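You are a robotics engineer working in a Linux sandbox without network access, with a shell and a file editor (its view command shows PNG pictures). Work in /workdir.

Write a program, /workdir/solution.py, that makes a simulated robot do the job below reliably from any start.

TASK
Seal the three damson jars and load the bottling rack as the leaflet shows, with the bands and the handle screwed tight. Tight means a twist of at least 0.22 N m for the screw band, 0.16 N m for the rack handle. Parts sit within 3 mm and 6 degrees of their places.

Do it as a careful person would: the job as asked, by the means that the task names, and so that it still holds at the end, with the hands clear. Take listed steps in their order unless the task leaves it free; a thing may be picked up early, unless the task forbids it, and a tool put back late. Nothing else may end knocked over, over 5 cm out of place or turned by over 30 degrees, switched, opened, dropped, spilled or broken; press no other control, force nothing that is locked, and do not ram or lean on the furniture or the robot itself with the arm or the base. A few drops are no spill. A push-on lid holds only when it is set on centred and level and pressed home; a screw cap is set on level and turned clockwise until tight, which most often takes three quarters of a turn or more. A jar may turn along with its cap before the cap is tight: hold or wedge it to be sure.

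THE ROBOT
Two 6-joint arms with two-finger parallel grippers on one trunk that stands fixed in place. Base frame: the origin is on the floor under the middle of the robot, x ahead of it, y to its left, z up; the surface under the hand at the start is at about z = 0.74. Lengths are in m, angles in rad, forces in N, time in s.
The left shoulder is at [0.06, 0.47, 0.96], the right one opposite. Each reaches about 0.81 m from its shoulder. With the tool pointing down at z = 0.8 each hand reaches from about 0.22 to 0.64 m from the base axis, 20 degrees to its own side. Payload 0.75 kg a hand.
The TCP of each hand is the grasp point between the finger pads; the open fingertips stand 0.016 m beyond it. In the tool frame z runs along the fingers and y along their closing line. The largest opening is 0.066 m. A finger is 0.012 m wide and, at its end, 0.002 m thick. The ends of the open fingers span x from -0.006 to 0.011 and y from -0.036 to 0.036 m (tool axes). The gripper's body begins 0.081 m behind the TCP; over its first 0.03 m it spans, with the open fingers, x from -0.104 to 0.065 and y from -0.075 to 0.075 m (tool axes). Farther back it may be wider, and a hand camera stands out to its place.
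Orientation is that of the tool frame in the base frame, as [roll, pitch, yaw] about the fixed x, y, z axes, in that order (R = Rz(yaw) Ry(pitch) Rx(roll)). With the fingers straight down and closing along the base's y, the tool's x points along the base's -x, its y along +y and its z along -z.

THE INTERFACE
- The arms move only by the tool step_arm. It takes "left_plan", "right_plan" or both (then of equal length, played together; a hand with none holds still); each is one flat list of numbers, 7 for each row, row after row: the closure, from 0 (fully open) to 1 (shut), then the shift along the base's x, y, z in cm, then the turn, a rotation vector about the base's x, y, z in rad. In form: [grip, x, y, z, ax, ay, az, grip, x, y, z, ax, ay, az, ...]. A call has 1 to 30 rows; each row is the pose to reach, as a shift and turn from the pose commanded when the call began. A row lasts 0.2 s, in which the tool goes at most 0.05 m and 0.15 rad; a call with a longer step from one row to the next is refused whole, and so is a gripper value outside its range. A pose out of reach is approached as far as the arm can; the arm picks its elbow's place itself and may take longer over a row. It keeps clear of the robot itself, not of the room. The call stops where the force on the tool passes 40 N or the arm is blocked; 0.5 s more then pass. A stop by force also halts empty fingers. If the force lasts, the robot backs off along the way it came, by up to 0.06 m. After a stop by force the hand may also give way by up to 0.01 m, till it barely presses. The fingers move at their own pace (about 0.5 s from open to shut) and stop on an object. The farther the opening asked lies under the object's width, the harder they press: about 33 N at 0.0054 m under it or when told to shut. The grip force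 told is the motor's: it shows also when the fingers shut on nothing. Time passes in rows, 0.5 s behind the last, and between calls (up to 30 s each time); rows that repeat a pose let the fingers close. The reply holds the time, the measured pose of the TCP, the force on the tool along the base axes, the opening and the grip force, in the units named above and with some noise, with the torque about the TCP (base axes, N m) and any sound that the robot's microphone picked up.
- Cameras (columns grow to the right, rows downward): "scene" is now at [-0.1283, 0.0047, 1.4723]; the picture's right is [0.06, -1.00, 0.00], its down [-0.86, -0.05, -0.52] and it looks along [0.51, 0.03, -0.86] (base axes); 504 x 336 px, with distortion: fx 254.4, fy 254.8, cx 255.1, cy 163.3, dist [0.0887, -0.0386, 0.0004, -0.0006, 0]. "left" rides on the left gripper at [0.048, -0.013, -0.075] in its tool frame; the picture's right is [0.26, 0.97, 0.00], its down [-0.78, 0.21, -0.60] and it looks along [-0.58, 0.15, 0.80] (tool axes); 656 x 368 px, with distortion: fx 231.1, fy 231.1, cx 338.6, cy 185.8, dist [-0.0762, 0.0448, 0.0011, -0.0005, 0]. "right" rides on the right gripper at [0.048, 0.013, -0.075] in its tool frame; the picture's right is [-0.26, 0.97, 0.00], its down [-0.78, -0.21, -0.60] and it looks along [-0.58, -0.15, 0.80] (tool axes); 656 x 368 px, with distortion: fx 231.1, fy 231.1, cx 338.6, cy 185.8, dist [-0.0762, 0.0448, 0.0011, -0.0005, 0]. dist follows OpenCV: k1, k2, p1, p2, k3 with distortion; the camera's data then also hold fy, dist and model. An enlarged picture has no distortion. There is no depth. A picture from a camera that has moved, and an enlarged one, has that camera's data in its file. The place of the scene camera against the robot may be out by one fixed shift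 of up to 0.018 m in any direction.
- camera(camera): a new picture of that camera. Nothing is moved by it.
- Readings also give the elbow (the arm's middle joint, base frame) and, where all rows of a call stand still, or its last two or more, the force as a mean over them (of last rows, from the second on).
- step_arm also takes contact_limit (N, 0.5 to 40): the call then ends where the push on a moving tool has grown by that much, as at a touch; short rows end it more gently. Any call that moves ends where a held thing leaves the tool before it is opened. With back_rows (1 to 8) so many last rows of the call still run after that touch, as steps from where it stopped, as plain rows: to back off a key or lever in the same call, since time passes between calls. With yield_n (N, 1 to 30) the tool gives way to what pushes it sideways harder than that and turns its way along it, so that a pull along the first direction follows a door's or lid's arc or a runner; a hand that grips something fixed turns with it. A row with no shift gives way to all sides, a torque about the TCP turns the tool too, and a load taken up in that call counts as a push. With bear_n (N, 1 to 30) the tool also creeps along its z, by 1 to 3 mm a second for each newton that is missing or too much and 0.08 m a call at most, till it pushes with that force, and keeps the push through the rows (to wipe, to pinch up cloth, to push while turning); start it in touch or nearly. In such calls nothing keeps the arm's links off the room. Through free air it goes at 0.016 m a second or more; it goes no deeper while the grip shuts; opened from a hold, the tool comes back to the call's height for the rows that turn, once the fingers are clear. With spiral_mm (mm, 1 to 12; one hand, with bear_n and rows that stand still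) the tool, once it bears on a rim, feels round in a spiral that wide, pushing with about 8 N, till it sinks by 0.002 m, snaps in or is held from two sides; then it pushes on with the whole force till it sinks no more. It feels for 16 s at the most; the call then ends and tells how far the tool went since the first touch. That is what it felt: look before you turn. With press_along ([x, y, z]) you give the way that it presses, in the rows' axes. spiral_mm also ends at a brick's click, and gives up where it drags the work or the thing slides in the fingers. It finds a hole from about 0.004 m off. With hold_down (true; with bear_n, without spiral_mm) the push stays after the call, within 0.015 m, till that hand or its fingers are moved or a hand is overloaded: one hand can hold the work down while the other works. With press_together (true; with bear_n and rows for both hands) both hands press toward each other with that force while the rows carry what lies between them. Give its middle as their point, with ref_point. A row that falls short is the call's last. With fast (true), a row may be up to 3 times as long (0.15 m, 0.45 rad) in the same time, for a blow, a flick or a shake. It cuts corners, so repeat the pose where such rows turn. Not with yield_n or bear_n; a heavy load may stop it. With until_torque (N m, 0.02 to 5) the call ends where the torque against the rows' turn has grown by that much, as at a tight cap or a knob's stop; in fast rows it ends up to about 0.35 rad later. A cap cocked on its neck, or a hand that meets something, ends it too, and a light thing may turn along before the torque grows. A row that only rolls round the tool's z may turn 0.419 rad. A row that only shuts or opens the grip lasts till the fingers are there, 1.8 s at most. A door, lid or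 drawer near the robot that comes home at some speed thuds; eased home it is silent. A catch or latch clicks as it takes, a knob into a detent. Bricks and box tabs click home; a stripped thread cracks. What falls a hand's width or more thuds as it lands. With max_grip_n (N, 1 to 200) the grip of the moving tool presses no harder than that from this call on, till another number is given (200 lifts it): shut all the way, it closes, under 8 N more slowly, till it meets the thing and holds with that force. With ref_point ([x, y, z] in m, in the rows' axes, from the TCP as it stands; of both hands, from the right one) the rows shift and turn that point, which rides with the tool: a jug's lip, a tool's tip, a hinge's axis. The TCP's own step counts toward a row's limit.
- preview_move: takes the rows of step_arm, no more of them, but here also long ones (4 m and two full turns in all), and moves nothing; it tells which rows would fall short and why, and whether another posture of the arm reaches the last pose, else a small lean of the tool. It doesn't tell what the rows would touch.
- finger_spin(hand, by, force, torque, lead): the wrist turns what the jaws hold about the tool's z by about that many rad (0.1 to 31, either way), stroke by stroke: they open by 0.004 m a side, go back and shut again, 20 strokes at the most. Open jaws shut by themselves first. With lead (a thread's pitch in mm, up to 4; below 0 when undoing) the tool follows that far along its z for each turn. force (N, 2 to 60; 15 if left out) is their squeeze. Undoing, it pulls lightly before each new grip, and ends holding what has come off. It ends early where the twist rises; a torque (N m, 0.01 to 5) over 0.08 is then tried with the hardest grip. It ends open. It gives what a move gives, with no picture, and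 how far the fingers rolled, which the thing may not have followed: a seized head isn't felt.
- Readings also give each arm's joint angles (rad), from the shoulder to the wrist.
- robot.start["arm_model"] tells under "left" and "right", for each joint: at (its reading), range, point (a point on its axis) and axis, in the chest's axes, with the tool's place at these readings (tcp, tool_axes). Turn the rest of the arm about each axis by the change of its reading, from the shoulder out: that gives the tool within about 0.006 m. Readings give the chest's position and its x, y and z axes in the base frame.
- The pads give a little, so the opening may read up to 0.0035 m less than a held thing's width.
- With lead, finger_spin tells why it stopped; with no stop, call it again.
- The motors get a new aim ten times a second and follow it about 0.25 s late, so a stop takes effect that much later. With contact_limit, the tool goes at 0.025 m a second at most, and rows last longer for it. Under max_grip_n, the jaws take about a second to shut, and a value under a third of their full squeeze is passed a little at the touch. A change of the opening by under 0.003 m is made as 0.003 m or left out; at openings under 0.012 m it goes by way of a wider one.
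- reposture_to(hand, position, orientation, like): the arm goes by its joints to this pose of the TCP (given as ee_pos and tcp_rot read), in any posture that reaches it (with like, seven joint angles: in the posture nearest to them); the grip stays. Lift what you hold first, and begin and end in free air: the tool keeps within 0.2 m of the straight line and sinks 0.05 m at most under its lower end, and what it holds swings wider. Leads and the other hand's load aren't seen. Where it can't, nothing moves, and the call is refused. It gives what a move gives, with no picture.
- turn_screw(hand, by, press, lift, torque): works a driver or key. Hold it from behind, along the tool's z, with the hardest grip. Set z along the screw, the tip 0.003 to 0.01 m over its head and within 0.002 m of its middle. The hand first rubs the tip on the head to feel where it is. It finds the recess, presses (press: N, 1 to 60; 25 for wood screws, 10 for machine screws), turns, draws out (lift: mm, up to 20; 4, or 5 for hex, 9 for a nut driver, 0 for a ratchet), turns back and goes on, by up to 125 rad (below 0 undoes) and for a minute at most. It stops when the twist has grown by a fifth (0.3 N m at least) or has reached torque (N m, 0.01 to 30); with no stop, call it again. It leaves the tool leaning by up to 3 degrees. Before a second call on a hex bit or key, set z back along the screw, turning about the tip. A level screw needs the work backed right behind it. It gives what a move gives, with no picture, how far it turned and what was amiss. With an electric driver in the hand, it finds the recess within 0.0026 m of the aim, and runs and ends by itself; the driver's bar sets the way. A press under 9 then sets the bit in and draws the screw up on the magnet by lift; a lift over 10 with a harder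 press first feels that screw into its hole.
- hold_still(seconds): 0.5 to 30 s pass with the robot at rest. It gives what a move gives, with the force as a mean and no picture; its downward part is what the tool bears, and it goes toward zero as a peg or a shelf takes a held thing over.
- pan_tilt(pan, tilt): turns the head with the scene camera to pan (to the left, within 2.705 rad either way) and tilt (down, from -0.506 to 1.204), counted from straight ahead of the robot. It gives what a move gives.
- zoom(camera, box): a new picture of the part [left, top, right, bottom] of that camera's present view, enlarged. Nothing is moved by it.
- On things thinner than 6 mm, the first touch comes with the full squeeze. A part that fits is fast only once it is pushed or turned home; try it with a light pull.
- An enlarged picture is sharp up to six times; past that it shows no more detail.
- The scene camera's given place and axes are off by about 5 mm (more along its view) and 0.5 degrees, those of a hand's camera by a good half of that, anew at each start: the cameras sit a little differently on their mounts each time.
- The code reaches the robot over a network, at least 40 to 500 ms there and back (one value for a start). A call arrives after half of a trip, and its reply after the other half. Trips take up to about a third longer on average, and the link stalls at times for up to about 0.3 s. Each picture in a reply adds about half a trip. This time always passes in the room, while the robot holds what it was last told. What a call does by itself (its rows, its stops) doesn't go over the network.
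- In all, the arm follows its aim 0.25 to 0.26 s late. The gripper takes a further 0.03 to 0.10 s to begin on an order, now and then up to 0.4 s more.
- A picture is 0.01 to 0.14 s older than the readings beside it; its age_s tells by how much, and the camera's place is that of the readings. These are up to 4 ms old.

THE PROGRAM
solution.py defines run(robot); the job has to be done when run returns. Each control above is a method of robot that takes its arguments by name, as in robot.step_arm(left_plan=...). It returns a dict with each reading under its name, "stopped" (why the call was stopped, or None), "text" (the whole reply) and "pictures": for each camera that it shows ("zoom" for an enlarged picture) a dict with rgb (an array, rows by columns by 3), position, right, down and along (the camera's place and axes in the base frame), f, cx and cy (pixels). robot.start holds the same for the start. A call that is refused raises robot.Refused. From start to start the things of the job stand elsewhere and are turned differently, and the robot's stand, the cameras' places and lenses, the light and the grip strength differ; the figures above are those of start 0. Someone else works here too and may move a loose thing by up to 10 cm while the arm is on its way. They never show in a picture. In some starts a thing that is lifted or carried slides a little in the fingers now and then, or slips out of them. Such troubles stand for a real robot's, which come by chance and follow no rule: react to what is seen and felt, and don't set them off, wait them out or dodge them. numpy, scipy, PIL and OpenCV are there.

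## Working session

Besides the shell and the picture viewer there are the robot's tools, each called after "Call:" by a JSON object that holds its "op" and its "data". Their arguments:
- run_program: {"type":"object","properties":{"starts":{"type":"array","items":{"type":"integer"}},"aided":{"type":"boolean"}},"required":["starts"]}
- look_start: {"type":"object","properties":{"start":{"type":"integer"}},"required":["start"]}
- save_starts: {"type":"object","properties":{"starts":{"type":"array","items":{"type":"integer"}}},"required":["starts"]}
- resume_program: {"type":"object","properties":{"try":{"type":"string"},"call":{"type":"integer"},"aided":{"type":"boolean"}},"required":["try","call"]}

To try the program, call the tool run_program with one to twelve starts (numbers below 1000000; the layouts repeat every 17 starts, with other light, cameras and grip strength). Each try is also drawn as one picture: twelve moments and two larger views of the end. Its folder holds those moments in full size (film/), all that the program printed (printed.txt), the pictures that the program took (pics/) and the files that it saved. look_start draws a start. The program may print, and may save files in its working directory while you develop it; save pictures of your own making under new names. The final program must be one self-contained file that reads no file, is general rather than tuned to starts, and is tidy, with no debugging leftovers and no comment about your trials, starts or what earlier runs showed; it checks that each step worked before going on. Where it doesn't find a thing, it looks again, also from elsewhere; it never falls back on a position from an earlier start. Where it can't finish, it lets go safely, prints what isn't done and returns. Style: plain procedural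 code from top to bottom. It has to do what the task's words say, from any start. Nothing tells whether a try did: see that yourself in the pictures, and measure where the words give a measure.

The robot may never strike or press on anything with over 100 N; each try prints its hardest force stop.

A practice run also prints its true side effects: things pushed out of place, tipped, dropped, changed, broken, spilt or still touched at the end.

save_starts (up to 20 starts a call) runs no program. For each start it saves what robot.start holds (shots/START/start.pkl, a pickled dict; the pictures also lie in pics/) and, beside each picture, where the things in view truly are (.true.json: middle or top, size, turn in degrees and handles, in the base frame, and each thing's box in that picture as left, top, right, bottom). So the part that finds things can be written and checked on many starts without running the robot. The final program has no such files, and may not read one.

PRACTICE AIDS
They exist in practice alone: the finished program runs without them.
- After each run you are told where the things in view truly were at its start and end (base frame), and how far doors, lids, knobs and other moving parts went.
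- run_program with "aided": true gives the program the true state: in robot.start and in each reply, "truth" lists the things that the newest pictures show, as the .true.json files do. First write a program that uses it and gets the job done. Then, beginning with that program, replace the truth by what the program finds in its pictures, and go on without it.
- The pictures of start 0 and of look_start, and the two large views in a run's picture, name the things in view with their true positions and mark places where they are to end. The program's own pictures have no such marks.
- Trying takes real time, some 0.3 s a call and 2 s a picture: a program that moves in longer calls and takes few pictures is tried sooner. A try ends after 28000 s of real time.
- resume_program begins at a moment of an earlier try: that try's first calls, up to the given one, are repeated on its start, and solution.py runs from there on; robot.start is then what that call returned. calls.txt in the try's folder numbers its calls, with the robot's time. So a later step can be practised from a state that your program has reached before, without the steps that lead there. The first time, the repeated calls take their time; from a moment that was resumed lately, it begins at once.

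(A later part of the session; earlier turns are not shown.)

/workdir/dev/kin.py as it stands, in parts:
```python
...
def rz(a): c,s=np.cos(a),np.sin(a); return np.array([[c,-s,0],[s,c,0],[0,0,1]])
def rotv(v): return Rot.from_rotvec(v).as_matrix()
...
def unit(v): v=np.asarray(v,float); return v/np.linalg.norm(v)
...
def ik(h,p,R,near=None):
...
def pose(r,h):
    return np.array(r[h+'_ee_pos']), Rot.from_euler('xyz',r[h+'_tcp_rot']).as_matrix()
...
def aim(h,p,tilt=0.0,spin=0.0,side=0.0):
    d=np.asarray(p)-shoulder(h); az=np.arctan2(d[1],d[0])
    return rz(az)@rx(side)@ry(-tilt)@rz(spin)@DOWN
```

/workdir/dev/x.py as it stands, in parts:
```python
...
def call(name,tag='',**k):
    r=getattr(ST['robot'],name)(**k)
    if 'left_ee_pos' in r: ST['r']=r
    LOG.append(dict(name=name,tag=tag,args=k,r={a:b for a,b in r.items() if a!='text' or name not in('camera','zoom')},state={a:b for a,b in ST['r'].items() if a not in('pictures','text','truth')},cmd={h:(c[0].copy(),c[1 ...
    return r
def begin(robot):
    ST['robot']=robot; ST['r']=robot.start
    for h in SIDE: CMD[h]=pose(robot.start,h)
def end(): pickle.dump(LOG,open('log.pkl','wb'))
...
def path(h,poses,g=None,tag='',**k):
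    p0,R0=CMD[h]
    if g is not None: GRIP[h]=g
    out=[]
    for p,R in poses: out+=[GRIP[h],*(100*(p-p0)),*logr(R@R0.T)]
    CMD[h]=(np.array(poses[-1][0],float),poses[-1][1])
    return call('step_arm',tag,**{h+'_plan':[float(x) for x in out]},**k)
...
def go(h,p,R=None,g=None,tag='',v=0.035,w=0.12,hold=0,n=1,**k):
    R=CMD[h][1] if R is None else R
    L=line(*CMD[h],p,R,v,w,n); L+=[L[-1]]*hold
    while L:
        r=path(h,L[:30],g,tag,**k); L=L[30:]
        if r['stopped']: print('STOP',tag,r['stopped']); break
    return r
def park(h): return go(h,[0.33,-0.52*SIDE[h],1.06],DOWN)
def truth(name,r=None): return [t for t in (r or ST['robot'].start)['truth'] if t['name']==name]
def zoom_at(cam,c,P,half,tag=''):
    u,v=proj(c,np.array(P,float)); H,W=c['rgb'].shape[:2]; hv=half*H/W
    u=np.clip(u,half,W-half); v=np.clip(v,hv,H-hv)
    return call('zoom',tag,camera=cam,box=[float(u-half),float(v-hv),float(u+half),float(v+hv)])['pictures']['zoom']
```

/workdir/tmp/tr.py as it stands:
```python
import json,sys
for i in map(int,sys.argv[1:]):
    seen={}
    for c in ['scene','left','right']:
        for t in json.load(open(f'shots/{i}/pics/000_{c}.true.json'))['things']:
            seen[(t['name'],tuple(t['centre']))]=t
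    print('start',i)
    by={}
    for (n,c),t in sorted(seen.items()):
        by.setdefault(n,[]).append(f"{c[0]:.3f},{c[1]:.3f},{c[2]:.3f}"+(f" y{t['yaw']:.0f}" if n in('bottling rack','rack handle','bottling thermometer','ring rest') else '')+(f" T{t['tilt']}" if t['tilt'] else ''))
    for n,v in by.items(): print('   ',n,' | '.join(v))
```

```bash
cd /workdir; cat > tmp/an1.py <<'E'
import sys,pickle; sys.path.insert(0,'/workdir/dev')
from kin import *
np.set_printoptions(precision=1,suppress=True,linewidth=200)
L=pickle.load(open(sys.argv[1]+'/log.pkl','rb'))
h=sys.argv[2]
prev=None
for e in L:
    if e['name'] in('step_arm','reposture_to','hold_still') and (h+'_plan' in e['args'] or e['args'].get('hand')==h):
        qc=ik(h,*e['cmd'][h]); qr=ik(h,*pose(e['r'],h))
        if prev is not None and e['tag'] in sys.argv[3:]:
            print(e['tag'],'dcmd',(qc-prev)*1000,'err',(qr-qc)*1000,'mm',(pose(e['r'],h)[0]-e['cmd'][h][0])*1000,'F',np.array(e['r'][h+'_wrist_force']))
        prev=qc
E
python3 tmp/an1.py runs/006_start0 left big | head -14; python3 tmp/an1.py runs/006_start0 left hyst0 hyst2 | awk 'NR%2==0'
```

```text
big dcmd [  75.2 -399.5  897.6  -43.8 -784.1 1274.2] err [-2.3 40.3 -6.7  3.2 12.1 -4.7] mm [ -0.5   2.2 -17.3] F [ 3.4 -6.2 -0.7]
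big dcmd [ 207.5  144.6 -119.7 -448.   130.5  505.5] err [ -2.9  -1.3  21.3   3.4 -10.9   3.5] mm [-1.7  5.  -5.9] F [-2.3  7.   0.8]
big dcmd [ -318.4  -213.6   232.1   519.4  -205.1 -2415.6] err [-0.3 34.8  7.5 -3.6 -5.1  2.1] mm [ -1.9   3.2 -17.5] F [ 2.2 -2.9 -3.7]
big dcmd [  53.9   89.  -103.6 -150.    42.9 -277.8] err [-1.3  0.4 18.5  2.1 -5.7  4.1] mm [-2.9  4.4 -5.9] F [-3.4  5.1  0.6]
big dcmd [  40.    22.1  110.8   63.2 -236.3 2103.2] err [ -4.1   3.4  -7.5   9.2  14.5 -12.3] mm [ 0.9  0.9 -0.5] F [ 0.1 -1.   2.9]
big dcmd [  -57.8   246.6  -612.    -15.2   721.4 -2462.6] err [-4.3  7.9  3.9  3.   7.8  6.8] mm [-0.4  3.6 -5.5] F [-3.9  6.4  0.3]
big dcmd [  64.8 -376.9  756.5  -23.6 -797.6 2509.9] err [-0.8 33.7  4.3 -2.3 -0.8  2.9] mm [ -1.6   3.5 -16.1] F [ 3.3 -4.6 -2.3]
big dcmd [ -210.4   333.3  -528.7   345.9   512.5 -2792.8] err [0.1 6.7 6.2 0.6 5.9 7.4] mm [-2.8  2.5 -5.5] F [-4.1  5.  -0.3]
big dcmd [ 147.3  216.3 -545.  -224.7  603.6 1885. ] err [-0.8  3.3 19.  -6.6 -6.6 -6.1] mm [-0.6  3.8 -7.3] F [-4.9  9.3 -0.8]
big dcmd [  -96.8    51.1    53.2   127.3   -95.  -1240.2] err [ 2.   2.1 19.7 -1.6 -7.1  4.6] mm [-3.2  2.5 -6.8] F [-7.7  7.1 -0.9]
big dcmd [ 102.8 -377.1  529.3 -129.9 -379.  1100.4] err [-2.4 44.4 -1.2  0.3  2.  -5.9] mm [ -0.7   2.8 -21.3] F [ 5.4 -6.  -1.7]
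big dcmd [  -52.8   152.7  -286.5     1.8   238.9 -1208.2] err [ 2.5 -0.3 19.7  3.2 -7.9  4.3] mm [-3.8  1.7 -5.8] F [-5.2  6.1 -0.8]
big dcmd [  57.1  169.9 -180.9    0.9  103.9 1619.4] err [-1.8  4.2 19.8 -1.  -8.6 -8.6] mm [-1.3  3.9 -8. ] F [-5.2  8.5 -0.3]
big dcmd [-194.7 -253.3  551.   385.4 -469.5 -290.1] err [  5.2  46.8  -1.7 -12.3   5.4   6.6] mm [ -4.6   3.2 -23.4] F [ 6.8 -6.  -2.1]
hyst0 dcmd [ -3.1   5.9 -10.3   0.3   4.4  -3.1] err [ 4.3  3.6 19.  -0.1 -4.6  7. ] mm [-3.5  0.8 -7.9] F [-6.1  8.3 -3.1]
hyst0 dcmd [ -3.    6.1 -10.7   0.3   4.6  -3. ] err [ 2.   3.8 18.5 -2.2 -4.4  4.8] mm [-2.1  1.7 -7.9] F [-5.8  8.1 -2.6]
hyst0 dcmd [ -3.    6.3 -11.1   0.3   4.8  -3. ] err [ 2.2  6.9 13.7 -2.3 -2.7  5. ] mm [-1.8  1.1 -8.1] F [-7.3  7.8 -2.6]
hyst0 dcmd [ -3.    6.5 -11.6   0.3   5.1  -3. ] err [ 0.8  3.9 17.6 -2.3 -3.6  3.5] mm [-1.5  2.  -7.7] F [-6.7  8.3 -2.7]
hyst0 dcmd [ 3.  -6.4 11.3 -0.3 -4.9  3. ] err [-2.6 18.1  2.  -1.9  6.8 -2.9] mm [  0.5   2.3 -10.7] F [ 2.8 -5.3  2.2]
hyst0 dcmd [ 3.  -6.2 10.9 -0.3 -4.7  3. ] err [-3.  29.4 -0.5 -1.8  6.1 -3.3] mm [  1.1   1.9 -16. ] F [ 5.7 -6.1  3.1]
hyst0 dcmd [ 3.1 -6.  10.5 -0.3 -4.5  3.1] err [-3.1 41.5  4.7 -0.7  3.8 -3.5] mm [  0.6   2.3 -24.1] F [ 7.2 -9.1  1.8]
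hyst0 dcmd [ 3.1 -5.8 10.1 -0.3 -4.3  3.1] err [-2.6 45.5 10.8  0.5 -0.3 -1. ] mm [ -0.1   2.4 -28. ] F [  7.  -10.9   1.2]
hyst0 dcmd [ -3.1   5.9 -10.3   0.3   4.4  -3.1] err [ 3.1 35.  14.6  0.  -1.6  4.8] mm [ -2.8   0.9 -23.6] F [-3.   3.  -3.5]
hyst0 dcmd [ -3.    6.1 -10.7   0.3   4.6  -3. ] err [ 3.6 21.1 17.9 -0.3 -5.   7.2] mm [ -2.9   0.7 -17.1] F [-4.6  5.9 -4. ]
hyst0 dcmd [ -3.    6.3 -11.1   0.3   4.8  -3. ] err [ 2.3  8.9 11.4 -2.4 -0.3  6. ] mm [-1.8  1.1 -8.5] F [-7.1  8.5 -2.8]
hyst0 dcmd [ -3.    6.5 -11.6   0.3   5.1  -3. ] err [ 3.6  6.4 14.2 -2.6 -2.7  7.3] mm [-2.4  0.7 -8. ] F [-6.7  9.1 -3.2]
hyst2 dcmd [ 0.   0.2 -7.  -0.   6.8  0. ] err [ 2.6 48.6 11.3 -4.4 -2.   6.4] mm [ -1.4   0.9 -29.7] F [-1.  -0.1 -3.7]
hyst2 dcmd [ 0.   0.3 -7.2 -0.   6.9  0. ] err [ 2.6 47.  21.1 -3.5 -7.1  6.2] mm [ -2.    1.4 -31.8] F [ 0.   0.5 -3.3]
hyst2 dcmd [ 0.   0.5 -7.5 -0.   7.   0. ] err [ 2.7 44.7 18.9 -4.3 -7.7  6.4] mm [ -1.4   0.8 -29.9] F [ 0.4  0.7 -2.5]
hyst2 dcmd [ 0.   0.6 -7.7 -0.   7.1  0. ] err [ 2.6 43.1 17.  -4.1 -5.2  4.2] mm [ -1.3   0.7 -28.5] F [-2.1  1.2 -4.6]
hyst2 dcmd [ 0.  -0.5  7.6  0.  -7.1 -0. ] err [ 2.5 43.1  2.5 -4.1  5.3  6.2] mm [ -0.9   0.3 -24.1] F [ 6.4 -8.3  0.9]
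hyst2 dcmd [ 0.  -0.4  7.3  0.  -7.  -0. ] err [ 2.6 43.4  2.3 -4.1  4.1  6.3] mm [ -0.9   0.2 -24.2] F [ 7.8 -8.6  1.8]
hyst2 dcmd [ 0.  -0.2  7.1  0.  -6.8 -0. ] err [ 2.4 43.  -3.4 -3.9  6.3  6.2] mm [ -0.5  -0.2 -22.2] F [ 6.5 -8.2  1.4]
hyst2 dcmd [ 0.  -0.1  6.9  0.  -6.7 -0. ] err [ 1.9 43.5 -1.1 -4.   6.5  5.8] mm [ -0.7   0.5 -23.2] F [ 6.4 -8.4  1.1]
hyst2 dcmd [ 0.   0.2 -7.  -0.   6.8  0. ] err [ 2.  41.7 13.6 -3.  -2.4  5.7] mm [ -1.6   1.2 -26.7] F [-1.7  2.  -2.2]
hyst2 dcmd [ 0.   0.3 -7.2 -0.   6.9  0. ] err [ 1.6 40.6 11.3 -2.9 -1.   5.3] mm [ -1.2   1.  -25.4] F [-1.6  1.9 -3.2]
hyst2 dcmd [ 0.   0.5 -7.5 -0.   7.   0. ] err [ 1.3 40.1  7.9 -1.8  1.   4.8] mm [ -0.9   0.6 -24.1] F [-2.   3.2 -3.4]
hyst2 dcmd [ 0.   0.6 -7.7 -0.   7.1  0. ] err [ 1.6 37.3 13.9 -2.8 -2.2  5.2] mm [ -1.1   0.9 -24.4] F [-2.3  2.6 -4. ]
```

```bash
cd /workdir; cat > tmp/dump.py <<'E'
import sys,pickle,numpy as np,cv2
# usage: dump.py run out cols scale tagfilter [index slice]
L=pickle.load(open(sys.argv[1]+'/log.pkl','rb'))
out,cols,scale=sys.argv[2],int(sys.argv[3]),float(sys.argv[4])
tags=sys.argv[5].split(',')
ims=[]
for i,e in enumerate(L):
    if tags==['*'] or e['tag'] in tags or str(i) in tags:
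        for n,p in e['r'].get('pictures',{}).items():
            im=cv2.resize(p['rgb'],None,fx=scale,fy=scale,interpolation=cv2.INTER_CUBIC if scale>1 else cv2.INTER_AREA)
            cv2.putText(im,f"{i} {e['tag']} {e['args'].get('camera')}",(3,14),0,0.5,(0,255,255),1); ims.append(im)
if len(sys.argv)>6: ims=eval('ims['+sys.argv[6]+']')
w=max(i.shape[1] for i in ims);h=max(i.shape[0] for i in ims)
W=np.zeros((h*((len(ims)+cols-1)//cols),w*cols,3),np.uint8)
for j,im in enumerate(ims): W[(j//cols)*h:(j//cols)*h+im.shape[0],(j%cols)*w:(j%cols)*w+im.shape[1]]=im
cv2.imwrite(out,W[...,::-1]); print(len(ims),W.shape)
E
python3 tmp/dump.py runs/006_start0 tmp/a.png 2 1 cal 0:16:4;python3 tmp/dump.py runs/006_start0 tmp/b.png 2 1 finger 0:4
```

```text
4 (736, 1312, 3)
4 (736, 1312, 3)
```

View /workdir/tmp/a.png

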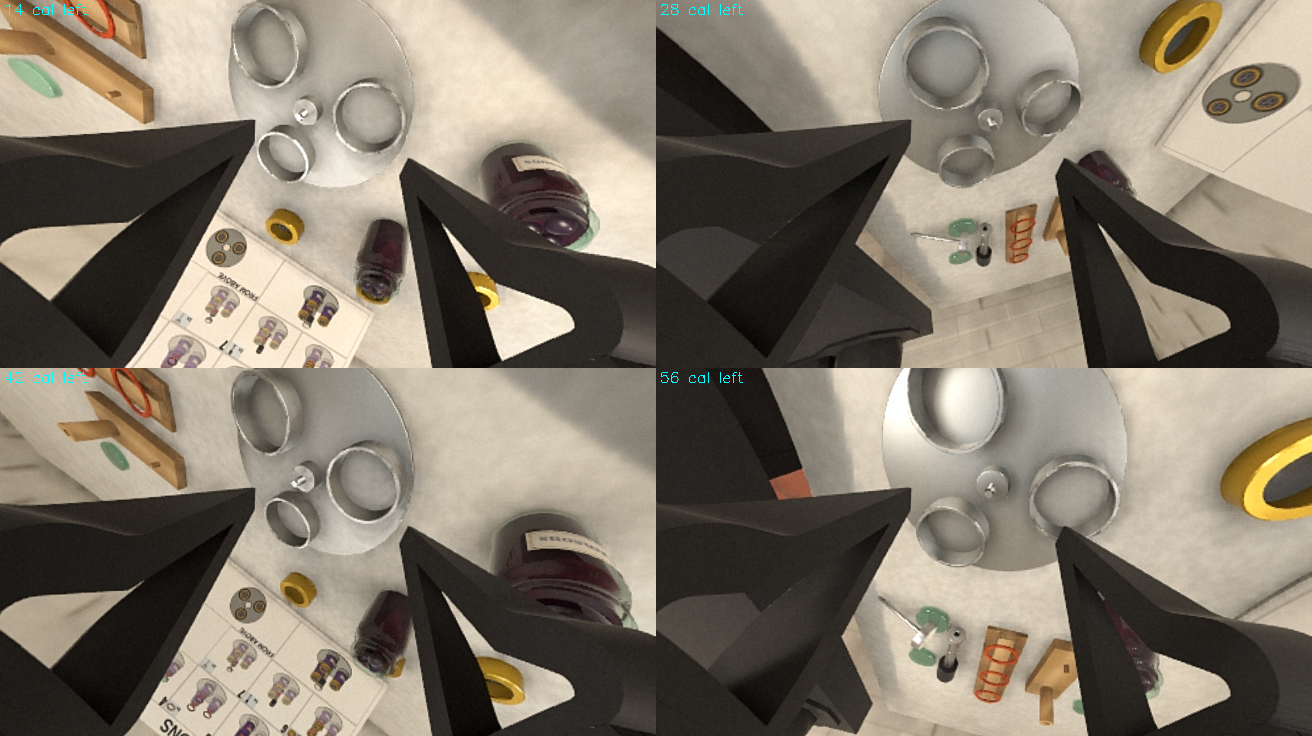

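View /workdir/tmp/b.png

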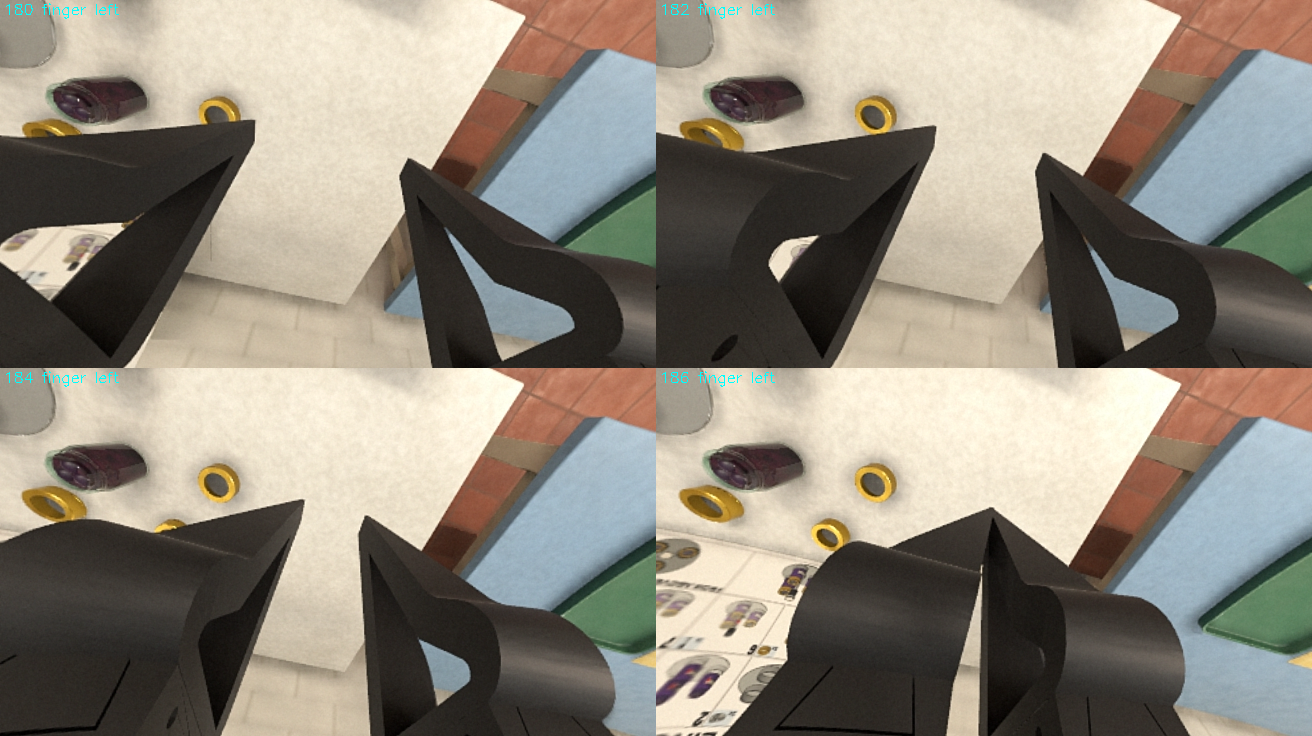

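```bash
cd /workdir; cat > dev/t2.py <<'E'
def view(h,P,tilt,dist,half,tag,spin=0.0,v=(-0.3,0,0.95)):
    P=np.array(P,float); R=aim(h,P,tilt,spin)
    p=P-dist*(R@unit(v))-R@[0.048,0,-0.075]
    q=ik(h,p,R); print(tag,np.round(p,3),q is not None and np.round(q,2))
    if q is None: return
    up=CMD[h][0].copy(); up[2]=max(up[2],0.93); go(h,up)
    go(h,[p[0],p[1],max(p[2],0.93)],R); go(h,p+[0,0,0.01],R,hold=2)
    r=call('camera',tag,camera=h); c=r['pictures'][h]
    zoom_at(h,c,P,half,tag+'z')
def run(robot):
    begin(robot)
    park('left'); park('right')
    call('pan_tilt',pan=0.08,tilt=0.9)
    r=call('camera','scene',camera='scene')
    jar=[0.541,0.559,0.786]; band=[0.696,0.484,0.751]
    view('left',np.array(jar)+[0,0,0.03],1.35,0.16,90,'jar')
    view('left',np.array(jar)+[0,0,0.0],1.35,0.17,130,'jar')
    view('left',np.array(jar)+[0,0,0.04],0.4,0.14,90,'jar')
    view('left',np.array(jar)+[0,0,0.04],-0.1,0.14,90,'jar')
    view('left',[0.394,0.515,0.751],0.3,0.13,110,'band')
    view('left',[0.394,0.515,0.751],-0.1,0.13,110,'band')
    view('left',[0.497,0.093,0.77],0.5,0.15,110,'rack')
    view('left',[0.497,0.093,0.77],0.2,0.2,180,'rack')
    park('left')
    view('right',[0.359,-0.293,0.745],0.4,0.13,90,'lid')
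    view('right',[0.359,-0.293,0.745],-0.1,0.13,90,'lid')
    view('right',[0.438,-0.334,0.756],0.2,0.16,160,'handle',spin=-0.3)
    view('right',[0.438,-0.334,0.756],0.6,0.15,160,'handle',spin=0.0)
    view('right',[0.525,-0.283,0.759],0.7,0.15,110,'ring')
    view('right',[0.525,-0.283,0.759],0.0,0.14,110,'ring')
    view('right',[0.62,-0.16,0.77],0.8,0.2,140,'stand')
    view('right',[0.556,0.085,0.793],1.2,0.2,110,'thermo')
    park('right')
    end()
E
cat dev/kin.py dev/x.py dev/t2.py > solution.py
```

```text
(no output)
```

Call:
{"op": "run_program", "data": {"starts": [20], "aided": true}}

```text
start 20: the program ran to its end; ended at 101 s after 86 calls; force stops 0; side effects: none; picture: runs/007_start20/film.png
truly, at the start (base frame, m): bottling rack middle [0.497, 0.093, 0.757], turned -91.0 degrees; damson jar middle [0.426, 0.261, 0.786], turned 64.0 degrees; rubber ring middle [0.499, -0.113, 0.759], turned -81.0 degrees; glass lid middle [0.414, -0.112, 0.745], turned -163.0 degrees; damson jar middle [0.616, 0.269, 0.786], turned 88.0 degrees; rubber ring middle [0.513, -0.197, 0.759], turned -81.0 degrees; glass lid middle [0.371, -0.207, 0.745], turned 165.0 degrees; damson jar middle [0.541, 0.559, 0.786], turned -156.0 degrees; rubber ring middle [0.525, -0.283, 0.759], turned -86.0 degrees; glass lid middle [0.359, -0.293, 0.745], turned -27.0 degrees; bottling thermometer middle [0.556, 0.085, 0.793], turned -138.0 degrees; screw band middle [0.394, 0.515, 0.751], turned 92.0 degrees; screw band middle [0.696, 0.484, 0.751], turned 11.0 degrees; screw band middle [0.373, 0.393, 0.751], turned -65.0 degrees; rack handle middle [0.438, -0.334, 0.756], turned 19.0 degrees; ring rest middle [0.513, -0.197, 0.749], turned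 -81.0 degrees
truly, at the end (base frame, m): bottling rack middle [0.497, 0.093, 0.757], turned -91.0 degrees; damson jar middle [0.426, 0.261, 0.786], turned 64.0 degrees; rubber ring middle [0.499, -0.113, 0.759], turned -81.0 degrees; glass lid middle [0.414, -0.112, 0.745], turned -163.0 degrees; damson jar middle [0.616, 0.269, 0.786], turned 88.0 degrees; rubber ring middle [0.513, -0.197, 0.759], turned -81.0 degrees; glass lid middle [0.371, -0.207, 0.745], turned 165.0 degrees; damson jar middle [0.541, 0.559, 0.786], turned -156.0 degrees; rubber ring middle [0.525, -0.283, 0.759], turned -86.0 degrees; glass lid middle [0.359, -0.293, 0.745], turned -27.0 degrees; bottling thermometer middle [0.556, 0.085, 0.793], turned -138.0 degrees; screw band middle [0.394, 0.515, 0.751], turned 92.0 degrees; screw band middle [0.696, 0.484, 0.751], turned 11.0 degrees; screw band middle [0.373, 0.393, 0.751], turned -65.0 degrees; rack handle middle [0.438, -0.334, 0.756], turned 19.0 degrees
jar [0.467 0.545 0.833] [-0.18  0.59  2.54  3.14  1.34 -3.14]
jar [0.457 0.543 0.802] [-0.18  0.73  2.53  3.14  1.47  3.14]
jar [0.524 0.556 0.882] [-0.18  0.29  1.86  0.    0.59 -0.  ]
jar [0.552 0.561 0.884] [-0.18  0.66  1.17  0.    1.41  0.  ]
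band [0.388 0.514 0.8  ] [-0.13  0.18  2.4   0.    0.26 -0.  ]
band [0.408 0.517 0.799] [-0.13  0.38  2.01 -0.    0.85  0.  ]
rack [0.474 0.113 0.831] [ 0.71  0.56  1.65  0.    0.44 -0.  ]
rack [0.471 0.116 0.881] [ 0.71  0.6   1.3   0.    1.04 -0.  ]
lid [ 0.35  -0.299  0.794] [0.53 0.2  2.45 0.   0.09 0.  ]
lid [ 0.371 -0.286  0.793] [ 0.53  0.42  1.97 -0.    0.85 -0.  ]
handle [ 0.423 -0.339  0.832] [ 0.35  0.25  2.09 -0.    0.6   0.3 ]
handle [ 0.404 -0.346  0.814] [ 0.35  0.18  2.47  3.14  0.12 -3.14]
ring [ 0.486 -0.299  0.813] [ 0.38  0.38  2.18 -3.14  0.12  3.14]
ring [ 0.53  -0.281  0.818] [0.38 0.7  1.33 0.   1.11 0.  ]
stand [ 0.54  -0.204  0.842] [ 0.51  0.5   1.87 -3.14  0.03  3.14]
thermo [0.481 0.001 0.824] [ 0.84  0.79  1.66 -3.14  0.51  3.14]
```

```bash
cd /workdir; python3 tmp/dump.py runs/007_start20 tmp/a.png 3 1 jarz,bandz,rackz,lidz 0:9;python3 tmp/dump.py runs/007_start20 tmp/b.png 3 1 handlez,ringz,standz,thermoz
```

```text
9 (1119, 1968, 3)
6 (746, 1968, 3)
```

View /workdir/tmp/a.png

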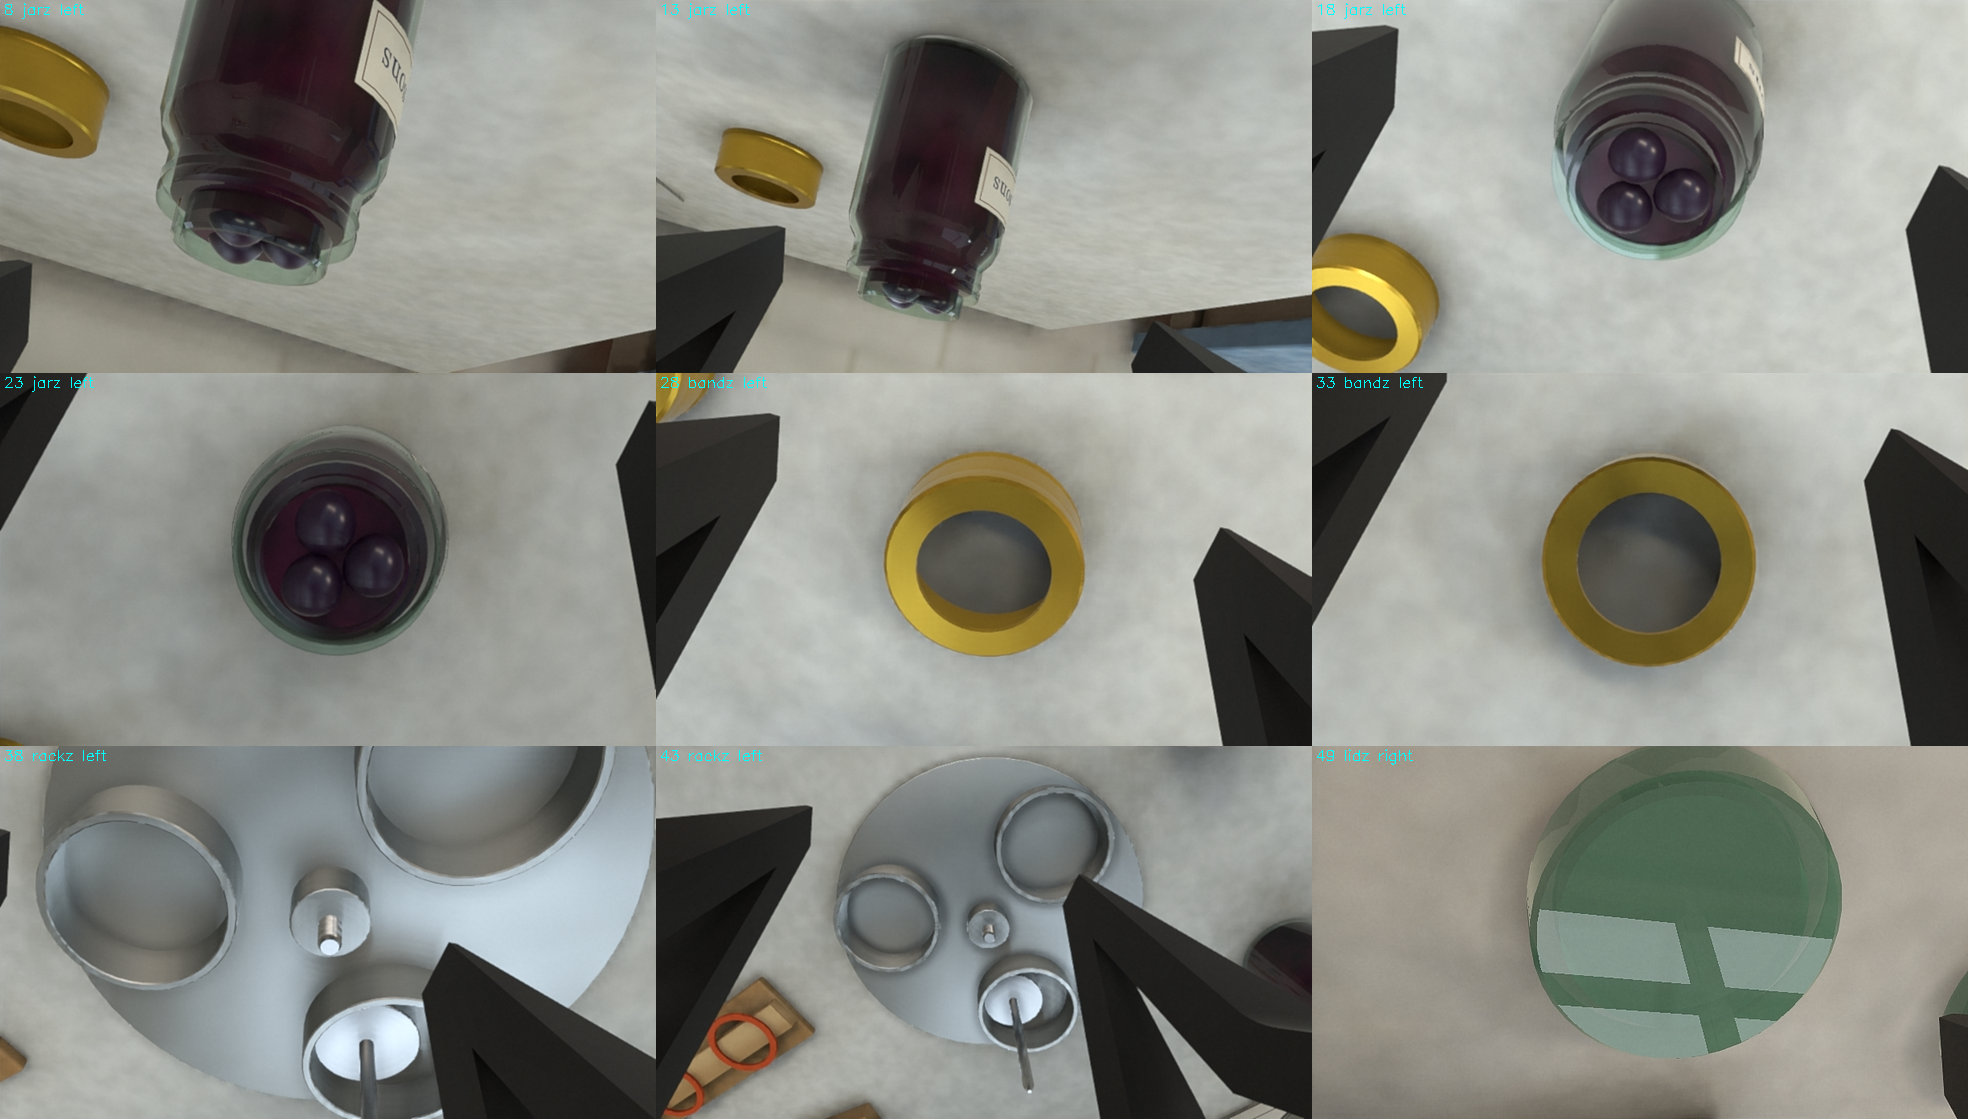

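View /workdir/tmp/b.png

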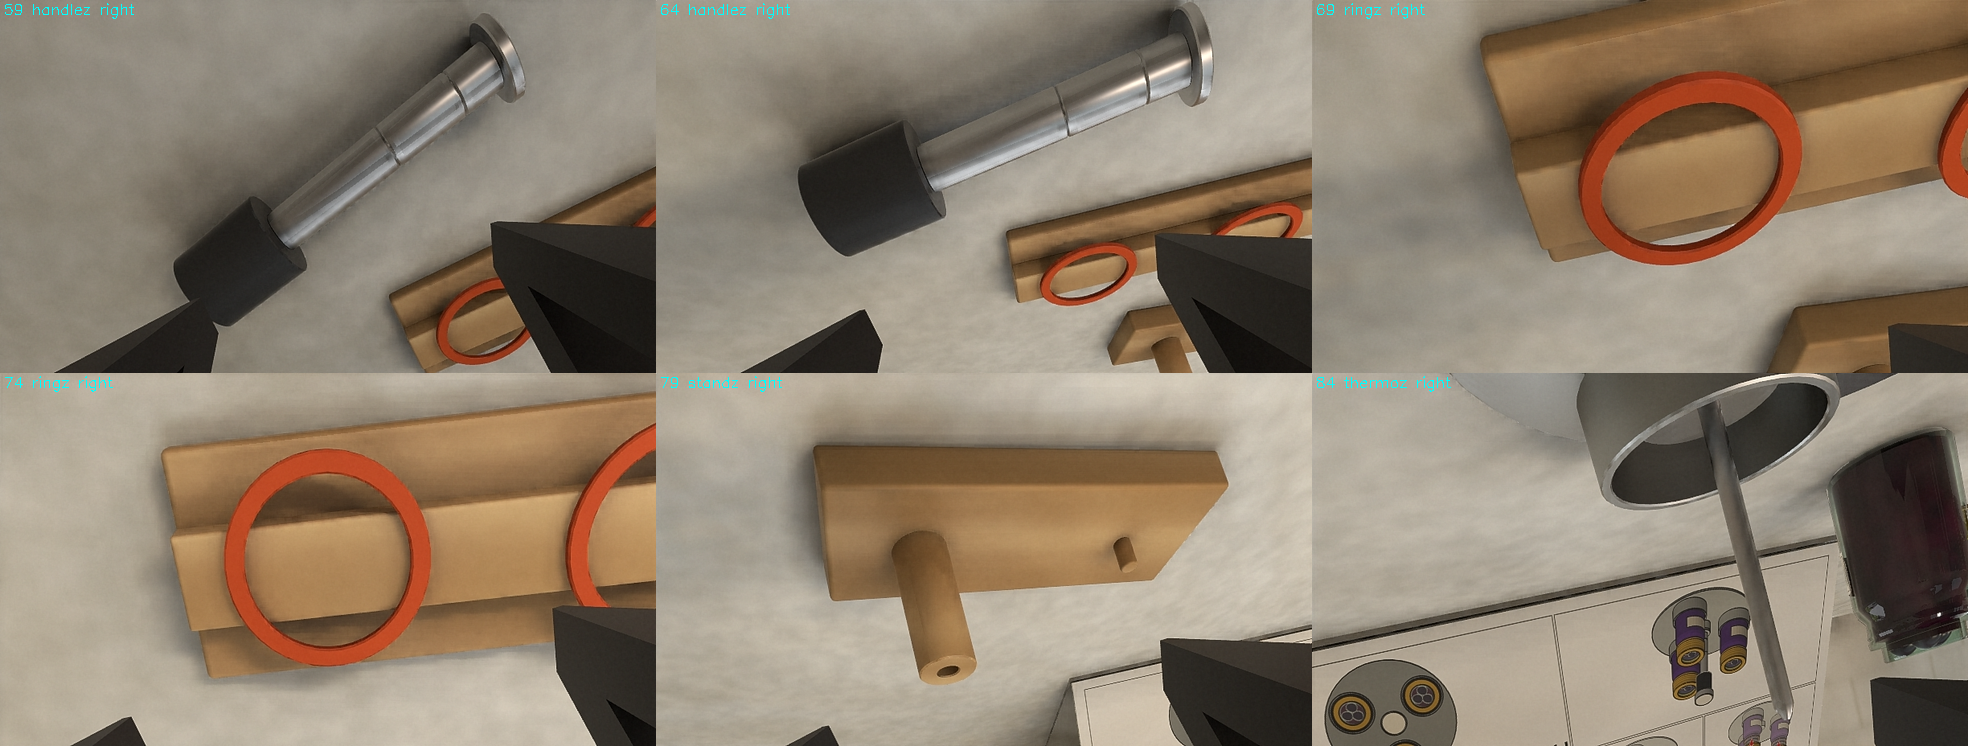

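```bash
cd /workdir
cat > dev/fit0.py <<'E'
import sys,pickle,cv2; sys.path.insert(0,'/workdir/dev')
from kin import *
from scipy.ndimage import map_coordinates, gaussian_filter
def campose(c):
    R=np.stack([c['right'],c['down'],c['along']],1); u,_,vt=np.linalg.svd(R); return np.array(c['position'],float),u@vt
def pix(c,X):
    x=X[...,0]/X[...,2]; y=X[...,1]/X[...,2]
    if 'dist' in c:
        k1,k2,p1,p2,k3=c['dist']; r2=x*x+y*y; k=1+k1*r2+k2*r2*r2+k3*r2**3
        x,y=x*k+2*p1*x*y+p2*(r2+2*x*x), y*k+p1*(r2+2*y*y)+2*p2*x*y
    return np.stack([c['cx']+c['f']*x,c['cy']+c.get('fy',c['f'])*y],-1)
def blocked(eye,P,tubes,eps=0.0003):
    D=P-eye; out=np.zeros(len(P),bool)
    for (x,y,ri,ro,z0,z1) in tubes:
        o=eye-[x,y,0]; a=D[:,0]**2+D[:,1]**2+1e-18; b=D[:,0]*o[0]+D[:,1]*o[1]; cc=o[0]**2+o[1]**2
        dz=np.where(np.abs(D[:,2])<1e-9,1e-9,D[:,2]); ta=(z0+eps-o[2])/dz; tb=(z1-eps-o[2])/dz
        lo=np.maximum(np.minimum(ta,tb),0); hi=np.minimum(np.maximum(ta,tb),1)
        disc=b*b-a*(cc-(ro-eps)**2); s=np.sqrt(np.maximum(disc,0))
        lo=np.maximum(lo,(-b-s)/a); hi=np.minimum(hi,(-b+s)/a); hit=(disc>0)&(lo<hi)
        if ri>0:
            disc=b*b-a*(cc-(ri+eps)**2); s=np.sqrt(np.maximum(disc,0))
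            hit&=~((disc>0)&((-b-s)/a<=lo)&((-b+s)/a>=hi))
        out|=hit
    return out
def circ(x,y,r,z,n):
    a=np.arange(n)*2*np.pi/n; c,s=np.cos(a),np.sin(a)
    return np.stack([x+r*c,y+r*s,z+0*c],1),np.stack([-s,c,0*c],1)
def sil(eye,x,y,r,z0,z1,n):
    o=eye[:2]-[x,y]; d=np.hypot(*o); a0=np.arctan2(o[1],o[0]); da=np.arccos(min(r/d,1))
    z=z0+(z1-z0)*(np.arange(n)+.5)/n
    P=np.concatenate([np.stack([x+r*np.cos(a)+0*z,y+r*np.sin(a)+0*z,z],1) for a in(a0-da,a0+da)])
    return P,np.tile([0,0,1.],(2*n,1))
def feat(rgb,s=0.7):
    return gaussian_filter(np.log(rgb.astype(np.float32)+25),(s,s,0))
def profiles(F,p,n,k,step=0.5):
    s=np.arange(-k,k+1e-6,step); t=np.stack([-n[:,1],n[:,0]],1); acc=0
    for o in(-1,0,1):
        q=(p+o*t)[:,None]+s[None,:,None]*n[:,None]
        acc=acc+cv2.remap(F,q[...,0].astype(np.float32),q[...,1].astype(np.float32),cv2.INTER_LINEAR,borderMode=cv2.BORDER_REPLICATE)
    g=np.linalg.norm(acc[:,2:]-acc[:,:-2],axis=2)/3/(2*step)
    return s[1:-1],g
def pick(s,g,sig):
    m=(g[:,1:-1]>g[:,:-2])&(g[:,1:-1]>=g[:,2:]); sc=np.minimum(g[:,1:-1],0.25)*m*np.exp(-0.5*(s[1:-1]/sig)**2)
    i=sc.argmax(1)+1; r=np.arange(len(g)); a,b,c=g[r,i-1],g[r,i],g[r,i+1]
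    return s[i]+(s[1]-s[0])*0.5*(a-c)/np.minimum(a-2*b+c,-1e-9)*(sc.max(1)>0),b*(sc.max(1)>0)
E
cat > tmp/rackfit.py <<'E'
import sys; sys.path.insert(0,'/workdir/dev')
from fit0 import *
from scipy.optimize import least_squares
G=dict(pc=0.068,ro=0.035,ri=0.0315,h=0.027,hub=0.014,hz=0.02,th=0.004,st=0.003)
def model(G,eye):
    tubes=[(0,0,0,0.105,0,G['th']),(0,0,0,G['hub'],0,G['hz']),(0,0,0,G['st'],0,0.034)]
    E=[circ(0,0,0.105,G['th'],120),circ(0,0,G['hub'],G['hz'],24),circ(0,0,G['st'],0.034,8),sil(eye,0,0,G['hub'],G['th'],G['hz'],3)]
    for k in range(3):
        a=np.pi/2+k*2*np.pi/3; x,y=G['pc']*np.cos(a),G['pc']*np.sin(a)
        tubes.append((x,y,G['ri'],G['ro'],0,G['h']))
        E+=[circ(x,y,G['ro'],G['h'],48),circ(x,y,G['ri'],G['h'],48),sil(eye,x,y,G['ro'],G['th'],G['h'],5),circ(x,y,G['ro'],G['th'],24)]
    return np.concatenate([e[0] for e in E]),np.concatenate([e[1] for e in E]),tubes
def prep(c,t,R,G,mask):
    P,T,tubes=model(G,t); X=(P-t)@R; p=pix(c,X); d=pix(c,(P+1e-4*T-t)@R)-p; n=np.stack([d[:,1],-d[:,0]],1); n/=np.linalg.norm(n,axis=1)[:,None]
    H,W=mask.shape; ok=~blocked(t,P,tubes)&(p[:,0]>3)&(p[:,0]<W-4)&(p[:,1]>3)&(p[:,1]<H-4)&(X[:,2]>0.02)
    ok[ok]&=~mask[p[ok,1].astype(int),p[ok,0].astype(int)]
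    return P,p,n,ok
def fit(c,t,R,G,coarse=True):
    F=feat(c['rgb']); mask=cv2.dilate((c['rgb'].max(2)<62).astype(np.uint8),np.ones((7,7)))>0
    if coarse:
        gx=cv2.Sobel(F,cv2.CV_32F,1,0)/8; gy=cv2.Sobel(F,cv2.CV_32F,0,1)/8; gx=gx.mean(2)*~mask; gy=gy.mean(2)*~mask
        m=np.hypot(gx,gy)+0.02; A=gaussian_filter((gx*gx-gy*gy)/m/m,1.5); B=gaussian_filter(2*gx*gy/m/m,1.5)
        best=(-1,)
        for roll in(-.06,-.03,0,.03,.06):
          for sc in(-.012,0,.012):
            R1=R@rz(roll); t1=t+R[:,2]*sc
            P,p,n,ok=prep(c,t1,R1,G,mask&False); p=p[ok];n=n[ok]
            o=np.stack(np.meshgrid(np.arange(-40,41,2),np.arange(-40,41,2)),-1).reshape(-1,2)
            q=(p[None]+o[:,None]).astype(np.float32)
            s=(cv2.remap(A,q[...,0],q[...,1],0)*(n[:,0]**2-n[:,1]**2)+cv2.remap(B,q[...,0],q[...,1],0)*2*n[:,0]*n[:,1]).mean(1)
            if s.max()>best[0]: best=(s.max(),t1,R1,o[s.argmax()])
        _,t,R,o=best; R=R@rotv([o[1]/c['f']*0.85,-o[0]/c['f']*0.9,0])
    for sig in(6,5,4,3,3,2,2,1.5,1.2,1,1) if coarse else (1.5,1,1):
        P,p,n,ok=prep(c,t,R,G,mask); s,g=profiles(F,p[ok],n[ok],np.ceil(2*sig)+1); off,st=pick(s,g,sig)
        tgt=p[ok]+off[:,None]*n[ok]; w=np.clip(st/0.06,0,1); nn=n[ok]; Pk=P[ok]
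        f=lambda x:w*((pix(c,(Pk-t-x[:3])@(R@rotv(x[3:])))-tgt)*nn).sum(1)
        x=least_squares(f,np.zeros(6),loss='cauchy',f_scale=sig/2.5,max_nfev=8).x; res=f(x)
        t=t+x[:3]; R=R@rotv(x[3:])
    return t,R,ok,tgt,nn,w,np.mean((np.abs(res)<0.7)&(w>0.5))
def draw(c,t,R,G,k=2):
    im=cv2.resize(c['rgb'],None,fx=k,fy=k,interpolation=cv2.INTER_CUBIC); P,p,n,ok=prep(c,t,R,G,np.zeros(c['rgb'].shape[:2],bool))
    for q in p[ok]: cv2.circle(im,(int((q[0]+.5)*k),int((q[1]+.5)*k)),1,(255,0,0),-1)
    return im
def load(run,tags):
    L=pickle.load(open(run+'/log.pkl','rb'))
    T=[t for e in L for t in e['r'].get('truth',[]) if t['name']=='bottling rack'][0]
    o=np.array([*T['centre'][:2],0.74]); Ro=rz(np.radians(T['yaw']))
    return [(e,list(e['r']['pictures'].values())[0]) for e in L if e['tag'] in tags],o,Ro
if __name__=='__main__':
    V,o,Ro=load('runs/006_start0',['cal']); V=V[::3]; V2,o2,Ro2=load('runs/007_start20',['rackz'])
    S=[]
    for (e,c),oo,RR in [(v,o,Ro) for v in V]+[(v,o2,Ro2) for v in V2]:
        t,R=campose(c); r=fit(c,RR.T@(t-oo),RR.T@R,G); print(round(r[-1],2),end=' ')
        if r[-1]>0.3: S.append([c,r[0],r[1]])
    keys=list(G)
    for it in range(5):
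        D=[]
        for s in S:
            r=fit(*s,G,False); s[1],s[2]=r[:2]; D.append(r[2:6])
        def f(x):
            g={k:G[k]+x[i]*1e-3 for i,k in enumerate(keys)}; out=[]
            for j,(s,(ok,tgt,nn,w)) in enumerate(zip(S,D)):
                y=x[len(keys)+6*j:][:6]*1e-3; P=model(g,s[1])[0][ok]
                out.append(w*((pix(s[0],(P-s[1]-y[:3])@(s[2]@rotv(y[3:])))-tgt)*nn).sum(1))
            return np.concatenate(out)
        x=least_squares(f,np.zeros(len(keys)+6*len(S)),loss='cauchy',f_scale=0.5,max_nfev=6,diff_step=None).x
        for i,k in enumerate(keys): G[k]+=x[i]*1e-3
        print({k:round(float(v)*1000,2) for k,v in G.items()})
    cv2.imwrite('tmp/a.png',np.vstack([draw(*S[0],G)[:500],draw(*S[-1],G)])[...,::-1])
E
time python3 tmp/rackfit.py
```

```text
0.69 0.56 0.6 0.61 0.55 0.62 0.56 0.59 0.61 0.68 0.61 0.56 0.65 0.63 0.53 0.55 0.54 0.6 0.51 0.45 0.53 {'pc': 67.21, 'ro': 34.75, 'ri': 31.59, 'h': 26.24, 'hub': 13.9, 'hz': 20.12, 'th': 4.09, 'st': 3.39}
{'pc': 66.76, 'ro': 34.62, 'ri': 31.54, 'h': 25.45, 'hub': 13.84, 'hz': 19.45, 'th': 3.93, 'st': 3.09}
{'pc': 66.58, 'ro': 34.54, 'ri': 31.49, 'h': 25.23, 'hub': 13.79, 'hz': 19.23, 'th': 3.68, 'st': 2.96}
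{'pc': 66.51, 'ro': 34.51, 'ri': 31.45, 'h': 25.12, 'hub': 13.77, 'hz': 19.11, 'th': 3.51, 'st': 2.92}
{'pc': 66.49, 'ro': 34.51, 'ri': 31.44, 'h': 25.09, 'hub': 13.76, 'hz': 19.02, 'th': 3.46, 'st': 2.91}
real	0m53.432s
user	0m58.258s
sys	0m1.123s
```

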